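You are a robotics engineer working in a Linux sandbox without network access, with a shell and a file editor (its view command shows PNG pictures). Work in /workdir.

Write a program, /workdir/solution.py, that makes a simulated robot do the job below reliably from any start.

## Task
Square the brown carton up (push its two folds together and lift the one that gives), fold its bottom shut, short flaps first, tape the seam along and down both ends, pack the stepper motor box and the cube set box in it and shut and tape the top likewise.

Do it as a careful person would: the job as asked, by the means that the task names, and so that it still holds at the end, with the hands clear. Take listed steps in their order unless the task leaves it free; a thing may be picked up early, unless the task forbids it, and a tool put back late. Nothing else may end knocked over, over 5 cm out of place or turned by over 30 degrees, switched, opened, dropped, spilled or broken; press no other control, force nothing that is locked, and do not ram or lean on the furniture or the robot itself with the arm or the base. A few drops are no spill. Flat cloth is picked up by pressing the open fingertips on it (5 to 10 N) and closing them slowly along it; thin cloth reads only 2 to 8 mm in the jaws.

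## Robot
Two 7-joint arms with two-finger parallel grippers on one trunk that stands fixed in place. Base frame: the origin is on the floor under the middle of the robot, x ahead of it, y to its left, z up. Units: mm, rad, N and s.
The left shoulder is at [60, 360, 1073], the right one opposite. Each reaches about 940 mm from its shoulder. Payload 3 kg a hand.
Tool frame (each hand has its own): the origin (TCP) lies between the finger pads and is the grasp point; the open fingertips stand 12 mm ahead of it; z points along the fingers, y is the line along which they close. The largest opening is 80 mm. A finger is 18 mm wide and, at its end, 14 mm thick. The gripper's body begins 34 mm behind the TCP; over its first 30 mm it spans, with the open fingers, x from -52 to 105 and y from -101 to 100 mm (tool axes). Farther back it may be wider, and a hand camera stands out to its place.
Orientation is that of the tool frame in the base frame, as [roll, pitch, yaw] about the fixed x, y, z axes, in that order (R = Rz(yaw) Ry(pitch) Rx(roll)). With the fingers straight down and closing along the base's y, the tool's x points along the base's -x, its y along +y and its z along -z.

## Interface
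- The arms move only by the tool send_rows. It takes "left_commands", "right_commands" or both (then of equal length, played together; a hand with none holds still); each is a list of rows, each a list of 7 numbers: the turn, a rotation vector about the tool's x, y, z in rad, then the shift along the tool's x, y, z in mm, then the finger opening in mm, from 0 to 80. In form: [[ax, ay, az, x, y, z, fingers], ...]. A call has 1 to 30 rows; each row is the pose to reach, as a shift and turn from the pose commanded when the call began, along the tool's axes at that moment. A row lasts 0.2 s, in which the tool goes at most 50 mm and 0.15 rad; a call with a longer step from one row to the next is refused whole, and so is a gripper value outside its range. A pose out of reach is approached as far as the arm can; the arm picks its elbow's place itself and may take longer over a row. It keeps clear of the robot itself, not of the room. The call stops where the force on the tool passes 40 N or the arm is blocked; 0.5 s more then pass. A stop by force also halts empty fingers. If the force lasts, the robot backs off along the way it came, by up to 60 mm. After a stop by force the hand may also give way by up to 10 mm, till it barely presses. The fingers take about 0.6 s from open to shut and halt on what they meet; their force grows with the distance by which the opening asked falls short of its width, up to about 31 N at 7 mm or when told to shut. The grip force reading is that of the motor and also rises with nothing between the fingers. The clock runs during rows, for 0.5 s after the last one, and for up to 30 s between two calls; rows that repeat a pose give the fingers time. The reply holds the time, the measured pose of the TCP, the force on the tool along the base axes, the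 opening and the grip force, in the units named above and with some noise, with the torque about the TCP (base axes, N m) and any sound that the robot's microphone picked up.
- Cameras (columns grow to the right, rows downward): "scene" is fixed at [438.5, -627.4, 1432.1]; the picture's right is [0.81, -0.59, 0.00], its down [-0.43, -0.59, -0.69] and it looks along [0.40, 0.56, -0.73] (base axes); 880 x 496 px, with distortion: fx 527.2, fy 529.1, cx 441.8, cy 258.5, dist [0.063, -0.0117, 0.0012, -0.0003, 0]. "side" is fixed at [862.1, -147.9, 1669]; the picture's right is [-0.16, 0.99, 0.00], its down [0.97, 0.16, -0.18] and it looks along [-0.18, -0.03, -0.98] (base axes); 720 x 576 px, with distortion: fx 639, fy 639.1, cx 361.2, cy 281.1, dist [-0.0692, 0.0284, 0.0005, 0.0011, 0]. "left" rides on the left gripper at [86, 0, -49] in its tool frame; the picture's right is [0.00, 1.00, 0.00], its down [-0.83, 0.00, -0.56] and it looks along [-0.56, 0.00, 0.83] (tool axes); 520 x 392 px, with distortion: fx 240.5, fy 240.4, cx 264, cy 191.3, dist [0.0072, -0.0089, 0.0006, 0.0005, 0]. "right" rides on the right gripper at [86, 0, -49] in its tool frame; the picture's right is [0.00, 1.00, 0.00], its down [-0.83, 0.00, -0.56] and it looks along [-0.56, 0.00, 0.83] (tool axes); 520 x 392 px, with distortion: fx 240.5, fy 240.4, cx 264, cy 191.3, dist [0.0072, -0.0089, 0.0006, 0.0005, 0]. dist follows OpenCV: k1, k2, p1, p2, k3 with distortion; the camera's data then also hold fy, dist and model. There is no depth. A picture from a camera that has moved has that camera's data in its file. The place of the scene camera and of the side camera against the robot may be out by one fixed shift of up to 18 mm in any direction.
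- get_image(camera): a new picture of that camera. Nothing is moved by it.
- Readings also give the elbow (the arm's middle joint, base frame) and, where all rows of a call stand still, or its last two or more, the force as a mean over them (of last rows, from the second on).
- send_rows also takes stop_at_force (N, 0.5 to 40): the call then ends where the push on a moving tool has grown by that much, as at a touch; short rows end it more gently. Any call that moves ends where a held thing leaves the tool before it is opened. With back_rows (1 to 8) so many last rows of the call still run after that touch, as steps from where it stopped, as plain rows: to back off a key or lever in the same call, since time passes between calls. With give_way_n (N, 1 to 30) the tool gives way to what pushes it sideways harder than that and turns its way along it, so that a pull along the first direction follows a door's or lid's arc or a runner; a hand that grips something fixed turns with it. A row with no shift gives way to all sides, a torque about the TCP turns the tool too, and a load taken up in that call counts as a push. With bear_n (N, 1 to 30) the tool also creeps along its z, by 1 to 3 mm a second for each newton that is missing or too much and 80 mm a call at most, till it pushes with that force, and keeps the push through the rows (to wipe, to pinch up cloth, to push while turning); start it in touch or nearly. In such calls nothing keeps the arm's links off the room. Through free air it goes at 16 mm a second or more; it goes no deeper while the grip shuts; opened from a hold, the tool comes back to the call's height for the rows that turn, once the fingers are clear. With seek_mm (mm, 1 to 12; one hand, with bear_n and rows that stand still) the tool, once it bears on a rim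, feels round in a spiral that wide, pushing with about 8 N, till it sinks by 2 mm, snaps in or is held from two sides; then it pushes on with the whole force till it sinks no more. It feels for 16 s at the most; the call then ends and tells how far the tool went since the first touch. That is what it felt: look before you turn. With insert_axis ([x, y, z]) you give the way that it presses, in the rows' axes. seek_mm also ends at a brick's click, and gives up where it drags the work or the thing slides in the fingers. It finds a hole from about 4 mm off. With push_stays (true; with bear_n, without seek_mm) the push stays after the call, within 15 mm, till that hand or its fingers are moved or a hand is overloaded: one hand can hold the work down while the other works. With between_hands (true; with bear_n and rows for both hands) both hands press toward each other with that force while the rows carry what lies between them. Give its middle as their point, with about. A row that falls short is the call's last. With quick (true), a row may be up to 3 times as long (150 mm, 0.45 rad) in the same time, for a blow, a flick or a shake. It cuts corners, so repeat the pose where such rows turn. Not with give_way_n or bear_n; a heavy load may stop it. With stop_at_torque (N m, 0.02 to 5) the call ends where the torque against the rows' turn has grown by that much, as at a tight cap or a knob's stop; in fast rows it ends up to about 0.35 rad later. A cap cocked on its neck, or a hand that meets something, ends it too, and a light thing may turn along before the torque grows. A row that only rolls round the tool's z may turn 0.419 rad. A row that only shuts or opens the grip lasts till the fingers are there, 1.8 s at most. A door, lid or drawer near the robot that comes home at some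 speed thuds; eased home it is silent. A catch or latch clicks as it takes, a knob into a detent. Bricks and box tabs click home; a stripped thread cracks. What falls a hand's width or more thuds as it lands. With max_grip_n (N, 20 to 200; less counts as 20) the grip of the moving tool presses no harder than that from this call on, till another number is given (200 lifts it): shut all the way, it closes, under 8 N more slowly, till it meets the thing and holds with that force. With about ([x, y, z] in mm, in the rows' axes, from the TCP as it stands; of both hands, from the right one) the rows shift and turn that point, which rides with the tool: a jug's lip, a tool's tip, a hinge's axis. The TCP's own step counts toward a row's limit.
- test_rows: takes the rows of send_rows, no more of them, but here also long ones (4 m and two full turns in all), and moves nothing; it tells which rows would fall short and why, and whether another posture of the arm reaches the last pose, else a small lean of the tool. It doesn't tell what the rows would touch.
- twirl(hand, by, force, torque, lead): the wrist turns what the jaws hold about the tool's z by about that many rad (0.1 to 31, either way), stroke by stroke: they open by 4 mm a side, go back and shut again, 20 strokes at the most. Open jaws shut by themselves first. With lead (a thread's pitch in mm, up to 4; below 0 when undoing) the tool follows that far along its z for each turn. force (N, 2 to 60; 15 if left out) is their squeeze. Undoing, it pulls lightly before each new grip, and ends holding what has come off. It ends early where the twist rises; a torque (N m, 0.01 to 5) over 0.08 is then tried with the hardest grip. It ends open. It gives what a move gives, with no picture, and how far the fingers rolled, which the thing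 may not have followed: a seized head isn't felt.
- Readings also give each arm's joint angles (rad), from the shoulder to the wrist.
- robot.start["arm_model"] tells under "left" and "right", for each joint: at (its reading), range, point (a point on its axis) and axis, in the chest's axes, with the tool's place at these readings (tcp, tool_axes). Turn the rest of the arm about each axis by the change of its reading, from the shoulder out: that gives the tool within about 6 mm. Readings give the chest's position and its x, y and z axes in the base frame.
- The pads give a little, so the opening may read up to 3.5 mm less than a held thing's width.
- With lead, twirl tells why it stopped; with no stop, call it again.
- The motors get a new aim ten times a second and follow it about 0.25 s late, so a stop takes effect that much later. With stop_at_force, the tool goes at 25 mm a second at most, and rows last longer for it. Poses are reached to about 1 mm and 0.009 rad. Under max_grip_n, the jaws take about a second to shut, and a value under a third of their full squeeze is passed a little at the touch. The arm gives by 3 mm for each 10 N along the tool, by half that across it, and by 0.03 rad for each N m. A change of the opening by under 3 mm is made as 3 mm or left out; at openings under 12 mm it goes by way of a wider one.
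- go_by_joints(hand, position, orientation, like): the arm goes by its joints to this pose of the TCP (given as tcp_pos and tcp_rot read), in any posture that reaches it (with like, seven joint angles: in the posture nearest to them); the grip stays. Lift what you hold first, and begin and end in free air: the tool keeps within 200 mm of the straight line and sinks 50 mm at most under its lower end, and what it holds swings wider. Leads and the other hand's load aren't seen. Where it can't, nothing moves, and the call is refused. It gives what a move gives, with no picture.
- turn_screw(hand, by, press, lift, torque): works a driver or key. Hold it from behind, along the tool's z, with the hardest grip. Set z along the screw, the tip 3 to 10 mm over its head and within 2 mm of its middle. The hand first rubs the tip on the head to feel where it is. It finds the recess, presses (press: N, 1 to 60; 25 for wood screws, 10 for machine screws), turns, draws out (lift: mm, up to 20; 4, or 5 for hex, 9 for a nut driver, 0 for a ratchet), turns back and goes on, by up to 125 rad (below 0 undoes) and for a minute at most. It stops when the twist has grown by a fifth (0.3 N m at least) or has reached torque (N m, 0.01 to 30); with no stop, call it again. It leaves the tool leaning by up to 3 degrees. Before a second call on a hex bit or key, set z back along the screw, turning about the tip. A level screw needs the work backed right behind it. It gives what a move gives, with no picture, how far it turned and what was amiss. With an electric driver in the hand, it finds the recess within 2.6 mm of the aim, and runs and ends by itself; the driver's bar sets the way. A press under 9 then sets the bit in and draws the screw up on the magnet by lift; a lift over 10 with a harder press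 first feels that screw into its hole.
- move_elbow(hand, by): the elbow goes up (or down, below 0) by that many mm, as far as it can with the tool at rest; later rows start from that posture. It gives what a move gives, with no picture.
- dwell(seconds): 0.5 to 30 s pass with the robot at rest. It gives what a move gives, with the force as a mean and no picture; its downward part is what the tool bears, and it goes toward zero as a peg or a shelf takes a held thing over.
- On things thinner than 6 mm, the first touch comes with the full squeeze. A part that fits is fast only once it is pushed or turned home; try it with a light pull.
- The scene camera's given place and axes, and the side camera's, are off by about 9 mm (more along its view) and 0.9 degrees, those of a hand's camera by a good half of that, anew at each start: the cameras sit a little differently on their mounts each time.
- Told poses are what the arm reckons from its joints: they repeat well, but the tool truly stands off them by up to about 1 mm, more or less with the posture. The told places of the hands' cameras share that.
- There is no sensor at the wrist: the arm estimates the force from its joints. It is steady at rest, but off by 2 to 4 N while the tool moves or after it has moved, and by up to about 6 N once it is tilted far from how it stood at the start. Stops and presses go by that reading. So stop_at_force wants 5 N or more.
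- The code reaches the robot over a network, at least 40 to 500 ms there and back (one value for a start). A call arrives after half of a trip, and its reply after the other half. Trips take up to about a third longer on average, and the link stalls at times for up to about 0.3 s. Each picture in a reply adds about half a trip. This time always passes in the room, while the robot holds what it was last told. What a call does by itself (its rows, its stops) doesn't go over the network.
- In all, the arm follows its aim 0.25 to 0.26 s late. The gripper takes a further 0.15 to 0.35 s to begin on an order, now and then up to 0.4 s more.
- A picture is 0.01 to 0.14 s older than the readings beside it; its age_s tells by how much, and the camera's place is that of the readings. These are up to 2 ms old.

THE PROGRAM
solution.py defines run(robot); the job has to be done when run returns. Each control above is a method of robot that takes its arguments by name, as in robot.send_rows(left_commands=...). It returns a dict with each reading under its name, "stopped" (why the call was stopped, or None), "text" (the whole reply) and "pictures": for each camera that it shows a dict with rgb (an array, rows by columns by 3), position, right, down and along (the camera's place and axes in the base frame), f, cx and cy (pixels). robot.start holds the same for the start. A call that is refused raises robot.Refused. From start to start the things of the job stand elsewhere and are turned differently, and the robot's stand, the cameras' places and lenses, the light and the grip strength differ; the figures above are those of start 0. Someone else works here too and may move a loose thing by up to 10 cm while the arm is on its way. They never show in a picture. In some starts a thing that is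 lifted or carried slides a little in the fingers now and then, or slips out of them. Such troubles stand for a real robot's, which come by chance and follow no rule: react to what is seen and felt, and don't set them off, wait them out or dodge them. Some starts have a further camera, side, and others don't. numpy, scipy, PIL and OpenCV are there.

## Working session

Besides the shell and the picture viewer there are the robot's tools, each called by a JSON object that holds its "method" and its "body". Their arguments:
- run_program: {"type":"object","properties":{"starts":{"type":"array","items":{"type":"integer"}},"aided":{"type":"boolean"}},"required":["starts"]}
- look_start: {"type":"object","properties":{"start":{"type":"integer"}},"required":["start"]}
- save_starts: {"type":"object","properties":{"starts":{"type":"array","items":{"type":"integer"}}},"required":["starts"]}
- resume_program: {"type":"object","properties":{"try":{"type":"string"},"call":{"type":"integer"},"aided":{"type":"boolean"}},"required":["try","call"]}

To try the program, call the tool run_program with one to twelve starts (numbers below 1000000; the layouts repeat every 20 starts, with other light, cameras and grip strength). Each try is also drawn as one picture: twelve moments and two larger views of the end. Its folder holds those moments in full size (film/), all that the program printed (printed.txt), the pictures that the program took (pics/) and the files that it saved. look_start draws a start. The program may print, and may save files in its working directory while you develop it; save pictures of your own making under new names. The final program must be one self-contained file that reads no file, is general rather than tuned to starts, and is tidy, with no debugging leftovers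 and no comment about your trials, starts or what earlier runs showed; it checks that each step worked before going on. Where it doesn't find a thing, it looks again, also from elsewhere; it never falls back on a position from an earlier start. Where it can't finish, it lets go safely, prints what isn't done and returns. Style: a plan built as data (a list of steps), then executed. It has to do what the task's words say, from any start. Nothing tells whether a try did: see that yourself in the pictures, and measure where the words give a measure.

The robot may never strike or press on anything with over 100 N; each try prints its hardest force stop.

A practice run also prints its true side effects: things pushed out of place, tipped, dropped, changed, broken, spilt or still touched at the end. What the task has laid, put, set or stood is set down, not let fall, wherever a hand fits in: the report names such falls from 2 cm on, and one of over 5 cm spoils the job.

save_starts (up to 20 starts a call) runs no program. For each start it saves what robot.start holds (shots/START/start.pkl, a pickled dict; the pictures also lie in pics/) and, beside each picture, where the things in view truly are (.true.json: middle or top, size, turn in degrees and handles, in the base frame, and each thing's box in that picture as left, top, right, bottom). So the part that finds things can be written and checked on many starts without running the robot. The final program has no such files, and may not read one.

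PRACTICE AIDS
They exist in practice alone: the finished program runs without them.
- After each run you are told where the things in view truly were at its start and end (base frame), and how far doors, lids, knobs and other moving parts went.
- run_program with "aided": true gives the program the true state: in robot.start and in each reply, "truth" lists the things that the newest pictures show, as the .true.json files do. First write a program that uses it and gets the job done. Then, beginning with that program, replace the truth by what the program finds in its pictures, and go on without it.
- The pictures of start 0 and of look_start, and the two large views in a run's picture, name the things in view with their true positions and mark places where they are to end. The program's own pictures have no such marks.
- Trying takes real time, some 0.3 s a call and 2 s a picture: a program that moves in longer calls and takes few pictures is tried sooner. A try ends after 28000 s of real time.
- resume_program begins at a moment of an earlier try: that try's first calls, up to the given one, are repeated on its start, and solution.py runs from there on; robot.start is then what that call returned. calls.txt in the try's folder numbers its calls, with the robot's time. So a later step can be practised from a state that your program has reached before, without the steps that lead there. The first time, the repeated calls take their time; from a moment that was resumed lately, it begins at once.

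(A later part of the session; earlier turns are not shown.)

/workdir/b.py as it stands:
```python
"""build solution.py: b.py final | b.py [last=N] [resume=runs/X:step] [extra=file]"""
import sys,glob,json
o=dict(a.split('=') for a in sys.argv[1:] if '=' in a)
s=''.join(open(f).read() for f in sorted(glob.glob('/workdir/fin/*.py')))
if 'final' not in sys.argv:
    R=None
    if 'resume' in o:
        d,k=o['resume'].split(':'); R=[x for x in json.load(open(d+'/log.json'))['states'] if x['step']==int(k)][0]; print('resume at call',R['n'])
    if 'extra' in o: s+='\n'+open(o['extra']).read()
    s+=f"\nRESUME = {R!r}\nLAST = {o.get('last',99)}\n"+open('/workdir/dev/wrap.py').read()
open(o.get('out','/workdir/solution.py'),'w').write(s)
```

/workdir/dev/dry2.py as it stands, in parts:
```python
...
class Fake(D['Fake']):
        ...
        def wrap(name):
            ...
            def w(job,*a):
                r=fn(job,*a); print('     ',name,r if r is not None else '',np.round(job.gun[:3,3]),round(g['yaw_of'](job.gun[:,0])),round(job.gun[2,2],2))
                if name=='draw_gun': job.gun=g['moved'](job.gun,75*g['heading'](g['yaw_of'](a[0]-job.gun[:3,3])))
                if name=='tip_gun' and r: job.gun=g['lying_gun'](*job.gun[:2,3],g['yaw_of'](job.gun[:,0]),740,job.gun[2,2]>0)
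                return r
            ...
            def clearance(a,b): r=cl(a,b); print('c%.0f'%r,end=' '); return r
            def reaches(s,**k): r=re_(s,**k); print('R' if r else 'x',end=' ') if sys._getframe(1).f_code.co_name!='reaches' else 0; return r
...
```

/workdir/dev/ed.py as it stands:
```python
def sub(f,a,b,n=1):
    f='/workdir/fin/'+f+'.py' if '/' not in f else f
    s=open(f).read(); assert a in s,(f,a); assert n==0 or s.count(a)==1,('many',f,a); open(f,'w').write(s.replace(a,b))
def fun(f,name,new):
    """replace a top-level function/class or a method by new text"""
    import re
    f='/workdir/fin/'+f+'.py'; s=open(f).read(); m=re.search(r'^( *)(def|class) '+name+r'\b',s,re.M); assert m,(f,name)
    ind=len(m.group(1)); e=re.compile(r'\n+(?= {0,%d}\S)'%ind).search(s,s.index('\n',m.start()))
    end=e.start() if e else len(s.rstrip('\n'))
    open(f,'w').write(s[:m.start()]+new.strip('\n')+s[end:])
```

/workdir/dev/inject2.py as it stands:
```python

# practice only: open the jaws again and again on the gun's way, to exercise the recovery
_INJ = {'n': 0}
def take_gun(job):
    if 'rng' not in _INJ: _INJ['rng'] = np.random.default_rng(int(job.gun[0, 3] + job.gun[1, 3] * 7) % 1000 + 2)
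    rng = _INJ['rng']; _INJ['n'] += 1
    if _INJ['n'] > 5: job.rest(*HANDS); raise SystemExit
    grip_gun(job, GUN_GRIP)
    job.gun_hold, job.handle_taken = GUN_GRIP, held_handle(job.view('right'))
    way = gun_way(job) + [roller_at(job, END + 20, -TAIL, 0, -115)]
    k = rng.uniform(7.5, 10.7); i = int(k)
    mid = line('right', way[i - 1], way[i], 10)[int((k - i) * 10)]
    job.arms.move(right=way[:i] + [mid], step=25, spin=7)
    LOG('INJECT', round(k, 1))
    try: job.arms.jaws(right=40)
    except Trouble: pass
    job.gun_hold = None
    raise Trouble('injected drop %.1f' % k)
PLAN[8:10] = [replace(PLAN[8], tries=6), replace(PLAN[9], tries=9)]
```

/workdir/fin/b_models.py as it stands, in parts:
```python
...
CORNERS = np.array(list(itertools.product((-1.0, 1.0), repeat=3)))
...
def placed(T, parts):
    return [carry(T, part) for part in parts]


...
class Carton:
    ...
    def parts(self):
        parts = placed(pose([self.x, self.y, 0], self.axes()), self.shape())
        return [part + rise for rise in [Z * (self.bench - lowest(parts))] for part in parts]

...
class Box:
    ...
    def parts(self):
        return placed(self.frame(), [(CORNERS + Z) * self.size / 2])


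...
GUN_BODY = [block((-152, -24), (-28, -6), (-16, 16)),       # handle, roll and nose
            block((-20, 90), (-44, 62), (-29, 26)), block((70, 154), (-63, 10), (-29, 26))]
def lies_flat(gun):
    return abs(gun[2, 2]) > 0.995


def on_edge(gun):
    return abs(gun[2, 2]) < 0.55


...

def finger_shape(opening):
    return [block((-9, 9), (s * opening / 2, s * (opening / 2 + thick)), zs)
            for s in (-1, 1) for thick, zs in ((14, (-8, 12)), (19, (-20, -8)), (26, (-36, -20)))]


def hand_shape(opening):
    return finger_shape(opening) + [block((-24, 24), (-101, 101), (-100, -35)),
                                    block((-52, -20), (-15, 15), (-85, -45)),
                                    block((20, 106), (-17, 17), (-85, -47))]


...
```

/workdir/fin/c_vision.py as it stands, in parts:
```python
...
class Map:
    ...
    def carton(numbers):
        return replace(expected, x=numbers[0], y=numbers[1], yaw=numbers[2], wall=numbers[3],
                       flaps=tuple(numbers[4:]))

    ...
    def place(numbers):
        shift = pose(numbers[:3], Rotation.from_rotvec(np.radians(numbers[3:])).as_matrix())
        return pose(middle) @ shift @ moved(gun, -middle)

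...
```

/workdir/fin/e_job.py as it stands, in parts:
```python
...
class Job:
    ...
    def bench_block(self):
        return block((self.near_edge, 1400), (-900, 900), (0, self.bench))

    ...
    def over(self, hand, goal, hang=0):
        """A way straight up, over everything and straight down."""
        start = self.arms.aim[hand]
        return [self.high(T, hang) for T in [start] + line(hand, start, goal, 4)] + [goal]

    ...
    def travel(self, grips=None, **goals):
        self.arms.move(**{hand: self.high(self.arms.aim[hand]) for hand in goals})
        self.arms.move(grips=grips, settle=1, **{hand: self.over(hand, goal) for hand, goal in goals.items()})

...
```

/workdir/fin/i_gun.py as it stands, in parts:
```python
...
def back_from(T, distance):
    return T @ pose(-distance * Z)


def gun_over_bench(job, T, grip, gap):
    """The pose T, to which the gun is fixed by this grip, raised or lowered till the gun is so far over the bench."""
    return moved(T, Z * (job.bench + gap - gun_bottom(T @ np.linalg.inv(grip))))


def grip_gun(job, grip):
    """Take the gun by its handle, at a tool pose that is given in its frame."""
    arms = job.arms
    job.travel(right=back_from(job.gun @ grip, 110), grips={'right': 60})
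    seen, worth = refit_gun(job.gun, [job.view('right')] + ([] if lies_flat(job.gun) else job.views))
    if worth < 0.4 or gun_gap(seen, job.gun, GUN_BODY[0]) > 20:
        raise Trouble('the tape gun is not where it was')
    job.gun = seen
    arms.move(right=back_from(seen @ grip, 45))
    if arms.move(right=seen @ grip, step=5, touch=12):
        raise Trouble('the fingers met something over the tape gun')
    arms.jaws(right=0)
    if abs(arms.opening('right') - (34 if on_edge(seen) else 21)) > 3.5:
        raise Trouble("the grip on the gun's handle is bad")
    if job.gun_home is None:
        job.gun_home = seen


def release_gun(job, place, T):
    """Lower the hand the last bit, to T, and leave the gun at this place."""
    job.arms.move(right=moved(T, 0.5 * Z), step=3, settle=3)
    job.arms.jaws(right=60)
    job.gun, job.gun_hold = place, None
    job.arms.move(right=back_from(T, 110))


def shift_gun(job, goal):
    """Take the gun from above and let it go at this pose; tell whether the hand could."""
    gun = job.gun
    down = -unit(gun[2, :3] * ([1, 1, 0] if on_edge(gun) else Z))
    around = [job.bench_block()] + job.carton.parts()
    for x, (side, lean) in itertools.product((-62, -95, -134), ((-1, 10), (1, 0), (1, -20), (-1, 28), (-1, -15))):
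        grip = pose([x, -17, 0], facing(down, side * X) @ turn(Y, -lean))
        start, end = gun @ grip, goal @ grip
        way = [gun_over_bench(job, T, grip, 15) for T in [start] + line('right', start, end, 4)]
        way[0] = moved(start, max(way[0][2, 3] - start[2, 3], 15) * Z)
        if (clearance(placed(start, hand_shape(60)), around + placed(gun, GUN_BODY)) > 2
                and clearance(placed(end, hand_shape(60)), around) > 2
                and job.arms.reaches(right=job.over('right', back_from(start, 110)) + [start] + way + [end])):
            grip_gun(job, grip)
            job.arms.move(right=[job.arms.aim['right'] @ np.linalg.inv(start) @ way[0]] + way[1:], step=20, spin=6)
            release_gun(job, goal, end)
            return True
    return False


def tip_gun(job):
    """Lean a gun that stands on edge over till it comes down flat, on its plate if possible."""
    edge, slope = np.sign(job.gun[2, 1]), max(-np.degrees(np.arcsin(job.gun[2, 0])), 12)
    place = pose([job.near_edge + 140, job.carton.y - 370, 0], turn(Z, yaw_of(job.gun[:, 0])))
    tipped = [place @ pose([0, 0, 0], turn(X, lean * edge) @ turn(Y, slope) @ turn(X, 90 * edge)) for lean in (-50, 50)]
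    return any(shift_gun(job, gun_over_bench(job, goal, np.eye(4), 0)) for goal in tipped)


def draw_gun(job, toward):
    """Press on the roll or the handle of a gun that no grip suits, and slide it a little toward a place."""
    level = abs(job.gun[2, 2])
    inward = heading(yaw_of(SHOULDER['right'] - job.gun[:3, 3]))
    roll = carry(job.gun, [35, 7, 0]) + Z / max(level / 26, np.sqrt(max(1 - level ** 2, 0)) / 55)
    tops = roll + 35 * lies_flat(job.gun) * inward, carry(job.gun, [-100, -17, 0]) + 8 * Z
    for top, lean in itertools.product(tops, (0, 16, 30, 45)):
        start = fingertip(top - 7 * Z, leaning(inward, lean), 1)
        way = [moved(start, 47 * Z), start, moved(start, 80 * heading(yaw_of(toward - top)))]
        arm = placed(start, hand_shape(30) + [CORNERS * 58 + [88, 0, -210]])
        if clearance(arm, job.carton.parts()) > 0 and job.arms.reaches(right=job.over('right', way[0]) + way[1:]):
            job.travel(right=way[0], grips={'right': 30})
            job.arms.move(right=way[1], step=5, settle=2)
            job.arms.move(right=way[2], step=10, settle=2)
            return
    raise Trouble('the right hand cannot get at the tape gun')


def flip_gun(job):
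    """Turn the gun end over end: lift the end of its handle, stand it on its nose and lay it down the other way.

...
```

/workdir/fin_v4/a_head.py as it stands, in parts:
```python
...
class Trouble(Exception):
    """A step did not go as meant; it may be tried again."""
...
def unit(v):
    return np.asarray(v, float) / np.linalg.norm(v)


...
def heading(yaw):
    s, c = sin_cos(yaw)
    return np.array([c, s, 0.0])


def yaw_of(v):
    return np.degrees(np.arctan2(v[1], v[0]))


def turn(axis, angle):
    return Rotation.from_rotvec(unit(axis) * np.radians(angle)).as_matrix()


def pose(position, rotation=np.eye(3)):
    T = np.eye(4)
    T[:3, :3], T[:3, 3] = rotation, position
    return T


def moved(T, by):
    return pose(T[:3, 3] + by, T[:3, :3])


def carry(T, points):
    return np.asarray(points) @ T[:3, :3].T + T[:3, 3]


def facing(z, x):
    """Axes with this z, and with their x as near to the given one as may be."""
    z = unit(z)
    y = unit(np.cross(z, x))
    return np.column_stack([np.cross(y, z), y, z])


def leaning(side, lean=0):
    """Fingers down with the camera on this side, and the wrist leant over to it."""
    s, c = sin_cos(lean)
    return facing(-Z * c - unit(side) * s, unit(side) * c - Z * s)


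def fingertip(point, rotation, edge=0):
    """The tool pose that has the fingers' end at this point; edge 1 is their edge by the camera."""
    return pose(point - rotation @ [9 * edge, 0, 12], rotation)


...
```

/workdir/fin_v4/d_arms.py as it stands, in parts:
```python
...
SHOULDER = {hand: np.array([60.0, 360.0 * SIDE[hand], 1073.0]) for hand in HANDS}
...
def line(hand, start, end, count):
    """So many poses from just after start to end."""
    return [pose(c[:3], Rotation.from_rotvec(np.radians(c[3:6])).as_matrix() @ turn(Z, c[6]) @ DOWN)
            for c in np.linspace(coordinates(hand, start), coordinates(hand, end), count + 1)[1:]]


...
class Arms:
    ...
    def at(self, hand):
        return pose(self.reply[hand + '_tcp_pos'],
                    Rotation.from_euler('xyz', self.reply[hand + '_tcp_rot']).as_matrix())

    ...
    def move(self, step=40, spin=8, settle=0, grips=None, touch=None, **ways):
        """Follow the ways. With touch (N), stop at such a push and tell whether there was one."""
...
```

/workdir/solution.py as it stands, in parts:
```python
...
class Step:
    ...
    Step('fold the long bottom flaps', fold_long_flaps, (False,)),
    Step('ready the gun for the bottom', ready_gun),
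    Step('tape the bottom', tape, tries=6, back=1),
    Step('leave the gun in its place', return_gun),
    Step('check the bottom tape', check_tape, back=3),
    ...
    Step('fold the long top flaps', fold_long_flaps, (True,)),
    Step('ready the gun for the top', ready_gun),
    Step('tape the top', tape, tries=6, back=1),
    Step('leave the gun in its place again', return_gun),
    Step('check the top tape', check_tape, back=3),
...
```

```bash
cd /workdir && cat fin/h_flaps.py
```

```text
# ---------------------------------------------------------------- the flaps, in the frame of the carton's mouth
# The left hand works on the +y and -x flaps, the right hand on the -y and +x ones.

CREASE = WIDTH / 2 + BOARD / 2


def trace(job, place, points, hands=HANDS, **how):
    """Move the hands through the poses place(hand, *point)."""
    mouth = job.carton.mouth()
    job.arms.move(settle=2, **how, **{hand: [mouth @ place(hand, *point) for point in points] for hand in hands})


def come_over(job, place, point, grip, hands=HANDS, rise=45):
    mouth = job.carton.mouth()
    job.come_to_carton(dict.fromkeys(hands, grip), **{hand: moved(mouth @ place(hand, *point), rise * Z) for hand in hands})


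def inside_long_flap(hand, angle):
    """The fingertips on the inner face of a long flap that stands at this angle."""
    out, (s, c) = SIDE[hand] * Y, sin_cos(angle)
    point = out * CREASE - SIDE[hand] * 10 * X + 55 * (Z * c - out * s) - BOARD / 2 * (out * c + Z * s)
    return fingertip(point, leaning(out, 8), 1)


def outside_long_flap(hand, angle, sink=0):
    """The fingers against the edge of a spread long flap, or on the outer face of one that is up."""
    out, (s, c) = SIDE[hand] * Y, sin_cos(angle)
    lean = np.interp(angle, (-40, -15, 20, 60), (0, 15, 15, 35))
    if angle < -15:
        under = np.interp(angle, (-50, -15), (11, 18))
        point = out * (CREASE + BOARD / 2 - FLAP * s - under * np.tan(np.radians(lean))) + Z * (FLAP * c - under)
    else:
        radius = np.interp(angle, (-15, 47, 70, 90), (52, 45, 26, 24))
        point = out * CREASE + radius * (Z * c - out * s) + BOARD / 2 * (out * c + Z * s)
    return fingertip(point - sink * Z, leaning(out, lean), np.clip((angle + lean - 90) / 15, -1, 1))


def outside_short_flap(hand, angle, radius):
    """The shut fingertips on a short flap, so far from its crease; the leans keep the hands apart and in reach."""
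    out, (s, c) = -SIDE[hand] * X, sin_cos(angle)
    lean = np.interp(angle, (0, 45, 135, 150, 168), (20, 28, 28, 20, 20) if hand == 'left' else (-7, 2, 2, 2, 0))
    point = (out * (LENGTH + BOARD) / 2 + Z * (SHORT_HINGE - LONG_HINGE)
             + radius * (Z * c - out * s) + BOARD / 2 * (out * c + Z * s))
    return fingertip(point, leaning(out, lean), np.clip((angle + lean - 90) / 15, -1, 1))


def on_short_flaps(hand, height):
    """A finger on each short flap, at their side, so that the other long flap can come down."""
    return fingertip([0, SIDE[hand] * 52, height], leaning(SIDE[hand] * Y, 8))


def spread_long_flaps(job):
    """Bend the long flaps outward, which makes room for the hands."""
    centre_carton(job)
    entry = max(*job.carton.flaps[::2], 0) + 6
    come_over(job, inside_long_flap, [entry], 50)
    trace(job, inside_long_flap, [[angle] for angle in (entry, -20, -45, -72, -30, -10)], step=10)
    flaps = job.carton.flaps
    job.check_carton('the long flaps have not stayed spread', lambda seen: max(seen.flaps[::2]) < -20,
                     flaps=(-35, flaps[1], -35, flaps[3]))


def fold_short_flaps(job, deep):
    """Fold the short flaps in. In the empty carton they go deep, so that they spring back no more than flat."""
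    inward = [(-10, 48), (20, 45), (45, 38), (62, 33), (75, 30), (90, 27), (108, 22 if deep else 26)]
    come_over(job, outside_short_flap, inward[0], 0)
    trace(job, outside_short_flap, inward + [(135, 30)] * deep, step=6)
    if deep:
        trace(job, outside_short_flap, [(150, 31), (168, 32)], step=3)
    job.arms.wait(25 if deep else 10)
    trace(job, outside_short_flap, [(130, 28), (90, 28)] if deep else [(80, 28), (50, 34)], step=15)
    flaps, rest = job.carton.flaps, 95 if deep else 58
    job.check_carton('the short flaps have not stayed folded', lambda seen: min(seen.flaps[1::2]) > 45,
                     wall=90, flaps=(flaps[0], rest, flaps[2], rest))


def press_long_flaps(job, hands):
    start = min(job.carton.flaps[::2]) - 18
    angles = [start] + [angle for angle in (-50, -40, -32, -25, -15, 0, 20, 47, 60, 70, 90) if angle > start]
    come_over(job, outside_long_flap, [start], 50, hands)
    trace(job, outside_long_flap, [[angle] for angle in angles], hands, step=6)
    trace(job, outside_long_flap, [[90, 8]], hands, step=2)


def fold_long_flaps(job, pin):
    """Fold the long flaps over the short ones; with pin, the left hand holds those down for the first."""
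    pin = pin and job.carton.flaps[2] < 0
    if pin:
        come_over(job, on_short_flaps, [45], 80, ['left'])
        trace(job, on_short_flaps, [[45], [-32]], ['left'], step=6)
        press_long_flaps(job, ['right'])
        trace(job, on_short_flaps, [[0], [70]], ['left'], step=12)
    press_long_flaps(job, ['left'] if pin else HANDS)
    job.arms.wait(15)
    trace(job, outside_long_flap, [[90], [70], [47], [20]], step=12)
    job.check_carton('the long flaps have not stayed folded', lambda seen: min(seen.flaps[::2]) > 36,
                     flaps=(50, 90, 50, 90))
```

```bash
cd /workdir && cat > tmp/ed10.py <<'EOF'
exec(open('/workdir/dev/ed.py').read())
sub('i_gun','''def grip_gun(job, grip):''','''def free_place(job):
    """A place on the bench with room to turn the gun round."""
    return np.array([job.near_edge + 140, job.carton.y - 370, job.bench])


def grip_gun(job, grip):''')
fun('i_gun','shift_gun','''
def shift_gun(job, goal):
    """Take the gun from above, turn it where there is room, and let it go at this pose; tell whether the hand could."""
    gun = job.gun
    down = -unit(gun[2, :3] * ([1, 1, 0] if on_edge(gun) else Z))
    around = [job.bench_block()] + job.carton.parts()
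    for x, (side, lean) in itertools.product((-62, -95, -134), ((-1, 10), (1, 0), (1, -20), (-1, 28), (-1, -15))):
        grip = pose([x, -17, 0], facing(down, side * X) @ turn(Y, -lean))
        start, end = gun @ grip, goal @ grip
        turning = [moved(T, free_place(job) - (T @ np.linalg.inv(grip))[:3, 3])
                   for T in [start] + line('right', start, end, 6)]
        lifted, *way = [gun_over_bench(job, T, grip, 15) for T in [start] + turning + [end]]
        lift = max(lifted[2, 3] - start[2, 3], 15) * Z
        approach = job.over('right', back_from(start, 110)) + [start]
        if (clearance(placed(start, hand_shape(60)), around + placed(gun, GUN_BODY)) > 2
                and clearance(placed(end, hand_shape(60)), around) > 2
                and job.arms.reaches(right=approach + [moved(start, lift)] + way + [end])):
            grip_gun(job, grip)
            job.arms.move(right=[moved(job.arms.aim['right'], lift)] + way, step=20, spin=6)
            release_gun(job, goal, end)
            return True
    return False
''')
sub('i_gun','''pose([job.near_edge + 140, job.carton.y - 370, 0], turn(Z, yaw_of(job.gun[:, 0])))''','''pose(free_place(job), turn(Z, yaw_of(job.gun[:, 0])))''')
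fun('i_gun','draw_gun','''
def draw_gun(job, toward):
    """Press on the roll or the handle of a gun that no grip suits, and slide it a little toward a place."""
    arms, level = job.arms, abs(job.gun[2, 2])
    inward = heading(yaw_of(SHOULDER['right'] - job.gun[:3, 3]))
    roll = carry(job.gun, [35, 7, 0]) + Z / max(level / 26, np.sqrt(max(1 - level ** 2, 0)) / 55)
    tops = roll + 35 * lies_flat(job.gun) * inward, carry(job.gun, [-100, -17, 0]) + 8 * Z
    for top, side, lean in itertools.product(tops, (inward, -Y), (0, 16, 30, 45)):
        start, pull = fingertip(top, leaning(side, lean), 1), 80 * heading(yaw_of(toward - top))
        hover, deepest = moved(start, 35 * Z), moved(start, -12 * Z)
        if (clearance(placed(deepest, hand_shape(16) + [WRIST]), job.carton.parts()) > 0
                and arms.reaches(right=job.over('right', hover) + [deepest, moved(deepest, pull)])):
            job.travel(right=hover, grips={'right': 16})
            arms.move(right=deepest, step=3, touch=8)
            pressing = moved(arms.at('right'), -5 * Z)
            arms.move(right=pressing, step=3, settle=2)
            arms.move(right=moved(pressing, pull), step=10, settle=2)
            return
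    raise Trouble('the right hand cannot get at the tape gun')
''')
sub('b_models','''def finger_shape(opening):''','''WRIST = CORNERS * 58 + [88, 0, -210]        # in the tool frame


def finger_shape(opening):''')
EOF
python tmp/ed10.py && WHY= DROP="624,-252,165,-90,49 752,-256,171,-90,-21 764,-183,-139,-90,-21 659,-210,174,-90,-21 659,-264,178,0 723,-250,-24,-90,-21 700,-300,40,180" python dev/dry2.py 11 4 2>&1 | grep -v "joints\|  take \|roll_carton" | cut -c1-200
```

```text
=== layout 11
DROP 624.0 -252.0 165.0 -90.0 49.0
c-33 c-21 c-23 c-27 c-12 c-14 c-6 c-21 c-23 c5 c70 R       tip_gun True [ 660. -440.  817.] -154 0.77
c14 c16 R    -> True
DROP 752.0 -256.0 171.0 -90.0 -21.0
c7 c22 x c-21 c14 c26 x c14 c29 x c-21 c14 c27 x c-21 c14 c31 x c14 c33 x c-7 c5 c32 x c-9 c4 c36 x c3 c38 x c-5 c7 c20 x c-21 c14 c24 x c14 c27 x c-21 c14 c25 x c-21 c14 c28 x c14 c31 x c-7 c5 c30 x 
c-12 c-6 c-1 c5 R draw_gun w bring_gun return_gun   #68  {} (502, 'hand', 'hand') r m0.04 [ 688. -326.  849.] [-0.1  0.6  0.1  2.3 -0.2 -0.5 -0. ]
      draw_gun  [ 752. -256.  790.] 171 0.0
c7 c22 R       tip_gun True [ 660. -440.  806.] -180 0.77
c14 c16 R    -> True
DROP 764.0 -183.0 -139.0 -90.0 -21.0
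c-55 c-59 c-51 c-48 c-64 c-37 c-41 c-33 c-29 c-56 c-15 c-20 c-8 c-3 c-35 c-55 c-59 c-51 c-48 c-64 c-37 c-41 c-33 c-29 c-56 c-15 c-20 c-8 c-3 c-35       tip_gun False [ 764. -183.  790.] -139 0.0
c-50 c-40 c-39 c-37 c-16 c7 R       draw_gun  [ 764. -183.  790.] -139 0.0
c-36 c-39 c-39 c-50 c-31 c-49 c-37 c-45 c-41 c-36 c-27 c-33 c-25 c-22 c-46 c-36 c-39 c-39 c-50 c-31 c-49 c-37 c-45 c-41 c-36 c-27 c-33 c-25 c-22 c-46       tip_gun False [ 734. -252.  790.] -139 0.0
c14 R       draw_gun  [ 734. -252.  790.] -139 0.0
c7 c22 R travel grip_gun shift_gun <genexpr>   #128  {} (385, 'hand', 'fore') r m0.00 [ 767. -266.  892.] [ 0.9  1.5 -1.6  1.2  1.4  1.7  2.1]
grip_gun shift_gun <genexpr> tip_gun   #130  {} (385, 'hand', 'fore') r m0.00 [ 758. -274.  828.] [ 0.9  1.5 -1.4  1.3  1.3  1.5  2.1]
grip_gun shift_gun <genexpr> tip_gun   #131  {} (387, 'hand', 'fore') r m0.00 [ 753. -279.  784.] [ 0.9  1.5 -1.3  1.3  1.2  1.4  2.1]
jaws grip_gun shift_gun <genexpr>   #132  {} (392, 'hand', 'fore') r m0.00 [ 753. -279.  784.] [ 0.9  1.5 -1.3  1.3  1.2  1.4  2.1]
shift_gun <genexpr> tip_gun w   #133  {} (364, 'up', 'up') r m0.00 [ 688. -385.  840.] [ 1.2  1.2 -1.1  2.   2.6  0.3  0.5]
      tip_gun True [ 660. -440.  806.] -130 0.77
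c14 c16 R travel grip_gun shift_gun bring_gun   #142  {} (463, 'hand', 'fore') r m0.01 [ 699. -367.  877.] [ 0.8  0.8 -0.9  1.7  0.5  1.   2. ]
   -> True
DROP 659.0 -210.0 174.0 -90.0 -21.0
c-45 c-43 c-45 c-41 c-42 c-31 c-30 c-23 c-17 c-45 c4 c32 x c-9 c4 c36 x c3 c38 x c-27 c-45 c-43 c-45 c-41 c-42 c-31 c-30 c-23 c-17 c-45 c4 c30 x c-9 c4 c34 x c3 c36 x c-27       tip_gun False [ 659. -
c-30 c-22 c-17 c-11 c11 R       draw_gun  [ 659. -210.  790.] 174 0.0
c7 c22 R       tip_gun True [ 660. -440.  806.] -177 0.77
c14 c16 R    -> True
DROP 659.0 -264.0 178.0 0.0 0
c-16 c-12 c-16 c-16 c-10 c-16 c-16 c-16 c-13 c-16 c8 c16 x c2 c14 c15 x c12 c14 x c-16 c43 R       draw_gun  [ 659. -264.  769.] 178 1.0
c14 c16 R    -> True
DROP 723.0 -250.0 -24.0 -90.0 -21.0
c-25 c-22 c-28 c-30 c-21 c-31 c-28 c-34 c-35 c-26 c-37 c-34 c-40 c-41 c-32 c-25 c-22 c-28 c-30 c-21 c-31 c-28 c-34 c-35 c-26 c-37 c-34 c-40 c-41 c-32       tip_gun False [ 723. -250.  790.] -24 0.0
c-5 c-2 c4 R       draw_gun  [ 723. -250.  790.] -24 0.0
c7 c22 R       tip_gun True [ 660. -440.  806.] -15 0.77
c14 c16 R    -> True
DROP 700.0 -300.0 40.0 180.0 0
c13 c11 R R       flip_gun  [ 620. -515.  769.] 90 1.0
c14 c16 R    -> True
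The carton is packed, shut and taped.
calls 329
=== layout 4
DROP 624.0 -252.0 165.0 -90.0 49.0
c-33 c-21 c-23 c-27 c-12 c-14 c-6 c-21 c-23 c5 c70 R       tip_gun True [ 740. -440.  817.] -154 0.77
c14 c16 R    -> True
DROP 752.0 -256.0 171.0 -90.0 -21.0
c7 c22 x c-21 c14 c26 x c14 c29 x c-21 c14 c27 x c-21 c14 c31 x c14 c33 x c-7 c5 c32 x c-9 c4 c36 x c3 c38 x c-5 c7 c20 x c-21 c14 c24 x c14 c27 x c-21 c14 c25 x c-21 c14 c28 x c14 c31 x c-7 c5 c30 x 
c-11 c-5 c0 R       draw_gun  [ 752. -256.  790.] 171 0.0
c7 c22 x c-21 c14 c26 x c14 c29 x c-21 c14 c27 x c-21 c14 c31 x c14 c33 x c-7 c5 c32 x c-9 c4 c36 x c3 c38 x c-5 c7 c20 x c-21 c14 c24 x c14 c27 x c-21 c14 c25 x c-21 c14 c28 x c14 c31 x c-7 c5 c30 x 
c64 R       draw_gun  [ 737. -330.  790.] 171 0.0
c7 c22 R travel grip_gun shift_gun <genexpr>   #83  {} (515, 'hand', 'hand') r m0.04 [ 805. -416.  892.] [-0.2  1.   0.3  1.  -0.2  1.4 -3. ]
      tip_gun True [ 740. -440.  806.] -180 0.77
c14 c16 x c17 c17 R    -> True
DROP 764.0 -183.0 -139.0 -90.0 -21.0
c-60 c-64 c-56 c-53 c-60 c-42 c-46 c-37 c-34 c-60 c-18 c-25 c-11 c-6 c-40 c-60 c-64 c-56 c-53 c-60 c-42 c-46 c-37 c-34 c-60 c-18 c-25 c-11 c-6 c-40       tip_gun False [ 764. -183.  790.] -139 0.0
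c-49 c-40 c-38 c-36 c-15 c8 R       draw_gun  [ 764. -183.  790.] -139 0.0
c-31 c-37 c-43 c-46 c-28 c-38 c-41 c-33 c-30 c-32 c-18 c-21 c-14 c-10 c-36 c-31 c-37 c-43 c-46 c-28 c-38 c-41 c-33 c-30 c-32 c-18 c-21 c-14 c-10 c-36       tip_gun False [ 750. -257.  790.] -139 0.0
c16 R       draw_gun  [ 750. -257.  790.] -139 0.0
c7 c22 x c-21 c11 c26 x c2 c29 x c-21 c1 c-21 c1 c1 c-7 c1 c-9 c1 c1 c-5 c7 c20 x c-21 c11 c24 x c2 c27 x c-21 c1 c-21 c1 c1 c-7 c1 c-9 c1 c1 c-5       tip_gun False [ 736. -330.  790.] -139 0.0
c91 R       draw_gun  [ 736. -330.  790.] -139 0.0
c7 c22 R travel grip_gun shift_gun <genexpr>   #146  {} (436, 'hand', 'up') r m0.00 [ 784. -349.  892.] [ 0.7  1.2 -1.2  1.2  0.9  1.4  2.1]
grip_gun shift_gun <genexpr> tip_gun   #148  {} (436, 'hand', 'up') r m0.00 [ 776. -357.  828.] [ 0.7  1.2 -1.   1.3  0.9  1.3  2.1]
grip_gun shift_gun <genexpr> tip_gun   #149  {} (436, 'hand', 'up') r m0.00 [ 770. -362.  784.] [ 0.6  1.3 -1.   1.3  0.9  1.2  2.1]
jaws grip_gun shift_gun <genexpr>   #150  {} (438, 'hand', 'up') r m0.00 [ 770. -362.  784.] [ 0.6  1.3 -1.   1.3  0.9  1.2  2.1]
shift_gun <genexpr> tip_gun w   #151  {} (428, 'hand', 'up') r m0.00 [ 768. -385.  840.] [ 0.2  0.9 -0.1  1.9  0.7 -0.6  1.6]
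release_gun shift_gun <genexpr> tip_gun   #152  {} (503, 'hand', 'fore') r m0.00 [ 768. -385.  826.] [ 0.2  0.9 -0.1  1.9  0.7 -0.6  1.7]
jaws release_gun shift_gun <genexpr>   #153  {} (503, 'hand', 'fore') r m0.00 [ 768. -385.  826.] [ 0.2  0.9 -0.1  1.9  0.7 -0.6  1.7]
release_gun shift_gun <genexpr> tip_gun   #154  {} (478, 'hand', 'fore') r m0.00 [ 685. -355.  890.] [ 0.6  0.6 -0.5  2.3  0.5 -0.6  2. ]
      tip_gun True [ 740. -440.  806.] -130 0.77
Trouble (r): the tape gun is not to be seen.
   -> False
jaws let_go attempt withdraw   #155  {} (478, 'hand', 'fore') l m0.64 [ 500.  360. 1080.] [-0.  -0.3  0.   2.4  0.   1.1 -0. ] r m0.00 [ 685. -355.  890.] [ 0.6  0.6 -0.5  2.3  0.5 -0.6  2. ]
travel rest let_go attempt   #156  {} (429, 'hand', 'fore') l m0.64 [ 500.  360. 1080.] [-0.  -0.3  0.   2.4  0.   1.1 -0. ] r m0.02 [ 685. -355. 1031.] [ 0.7  0.3 -0.5  2.2  1.3 -0.4  1.1]
travel rest let_go attempt   #157 BAD {'right': (8, 24)} (416, 'hand', 'fore') l m0.64 [ 500.  360. 1080.] [-0.  -0.3  0.   2.4  0.   1.1 -0. ] r m0.00 [ 500. -360. 1080.] [-1.8  0.1  1.9  2.2  2.9 -0
DROP 659.0 -210.0 174.0 -90.0 -21.0
c-44 c-42 c-45 c-45 c-41 c-30 c-35 c-28 c-21 c-45 c-1 c-9 c4 c36 x c3 c38 x c-32 c-44 c-42 c-45 c-45 c-41 c-30 c-35 c-28 c-21 c-45 c-1 c-9 c4 c34 x c3 c36 x c-32       tip_gun False [ 659. -210.  790.
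c-29 c-21 c-16 c-9 c12 R       draw_gun  [ 659. -210.  790.] 174 0.0
c7 c22 R       tip_gun True [ 740. -440.  806.] -177 0.77
c14 c16 x c17 c17 R    -> True
DROP 659.0 -264.0 178.0 0.0 0
c-14 c-11 c-15 c-15 c-9 c-15 c-15 c-15 c-15 c-15 c3 c16 x c-3 c10 c15 x c12 c14 x c-15 c45 R       draw_gun  [ 659. -264.  769.] 178 1.0
c14 c16 R    -> True
DROP 723.0 -250.0 -24.0 -90.0 -21.0
c-24 c-21 c-27 c-29 c-21 c-30 c-27 c-32 c-34 c-25 c-36 c-33 c-39 c-39 c-31 c-24 c-21 c-27 c-29 c-21 c-30 c-27 c-32 c-34 c-25 c-36 c-33 c-39 c-39 c-31       tip_gun False [ 723. -250.  790.] -24 0.0
c-6 c-1 c5 R       draw_gun  [ 723. -250.  790.] -24 0.0
c7 c22 R       tip_gun True [ 740. -440.  806.] -15 0.77
c14 c16 R    -> True
DROP 700.0 -300.0 40.0 180.0 0
c13 c11 R R       flip_gun  [ 700. -515.  769.] 90 1.0
travel look seek see_gun   #309  {} (590, 'up', 'up') l m0.64 [ 500.  360. 1080.] [-0.  -0.3  0.   2.4  0.   1.1 -0. ] r m0.03 [ 717. -711.  983.] [-0.7  1.   0.2  0.8  0.2  1.6 -2.1]
c14 c16 R    -> True
The carton is packed, shut and taped.
calls 329
```

```bash
cd /workdir && python - <<'EOF'
exec(open('/workdir/dev/ed.py').read())
sub('k_plan',"Step('ready the gun for the bottom', ready_gun)","Step('ready the gun for the bottom', ready_gun, tries=6)")
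sub('k_plan',"Step('ready the gun for the top', ready_gun)","Step('ready the gun for the top', ready_gun, tries=6)")
sub('k_plan',"Step('leave the gun in its place', return_gun)","Step('leave the gun in its place', return_gun, tries=6)")
sub('k_plan',"Step('leave the gun in its place again', return_gun)","Step('leave the gun in its place again', return_gun, tries=6)")
EOF
python b.py extra=dev/inject2.py && python -c "import ast;ast.parse(open('solution.py').read())"
```

```text
(no output)
```

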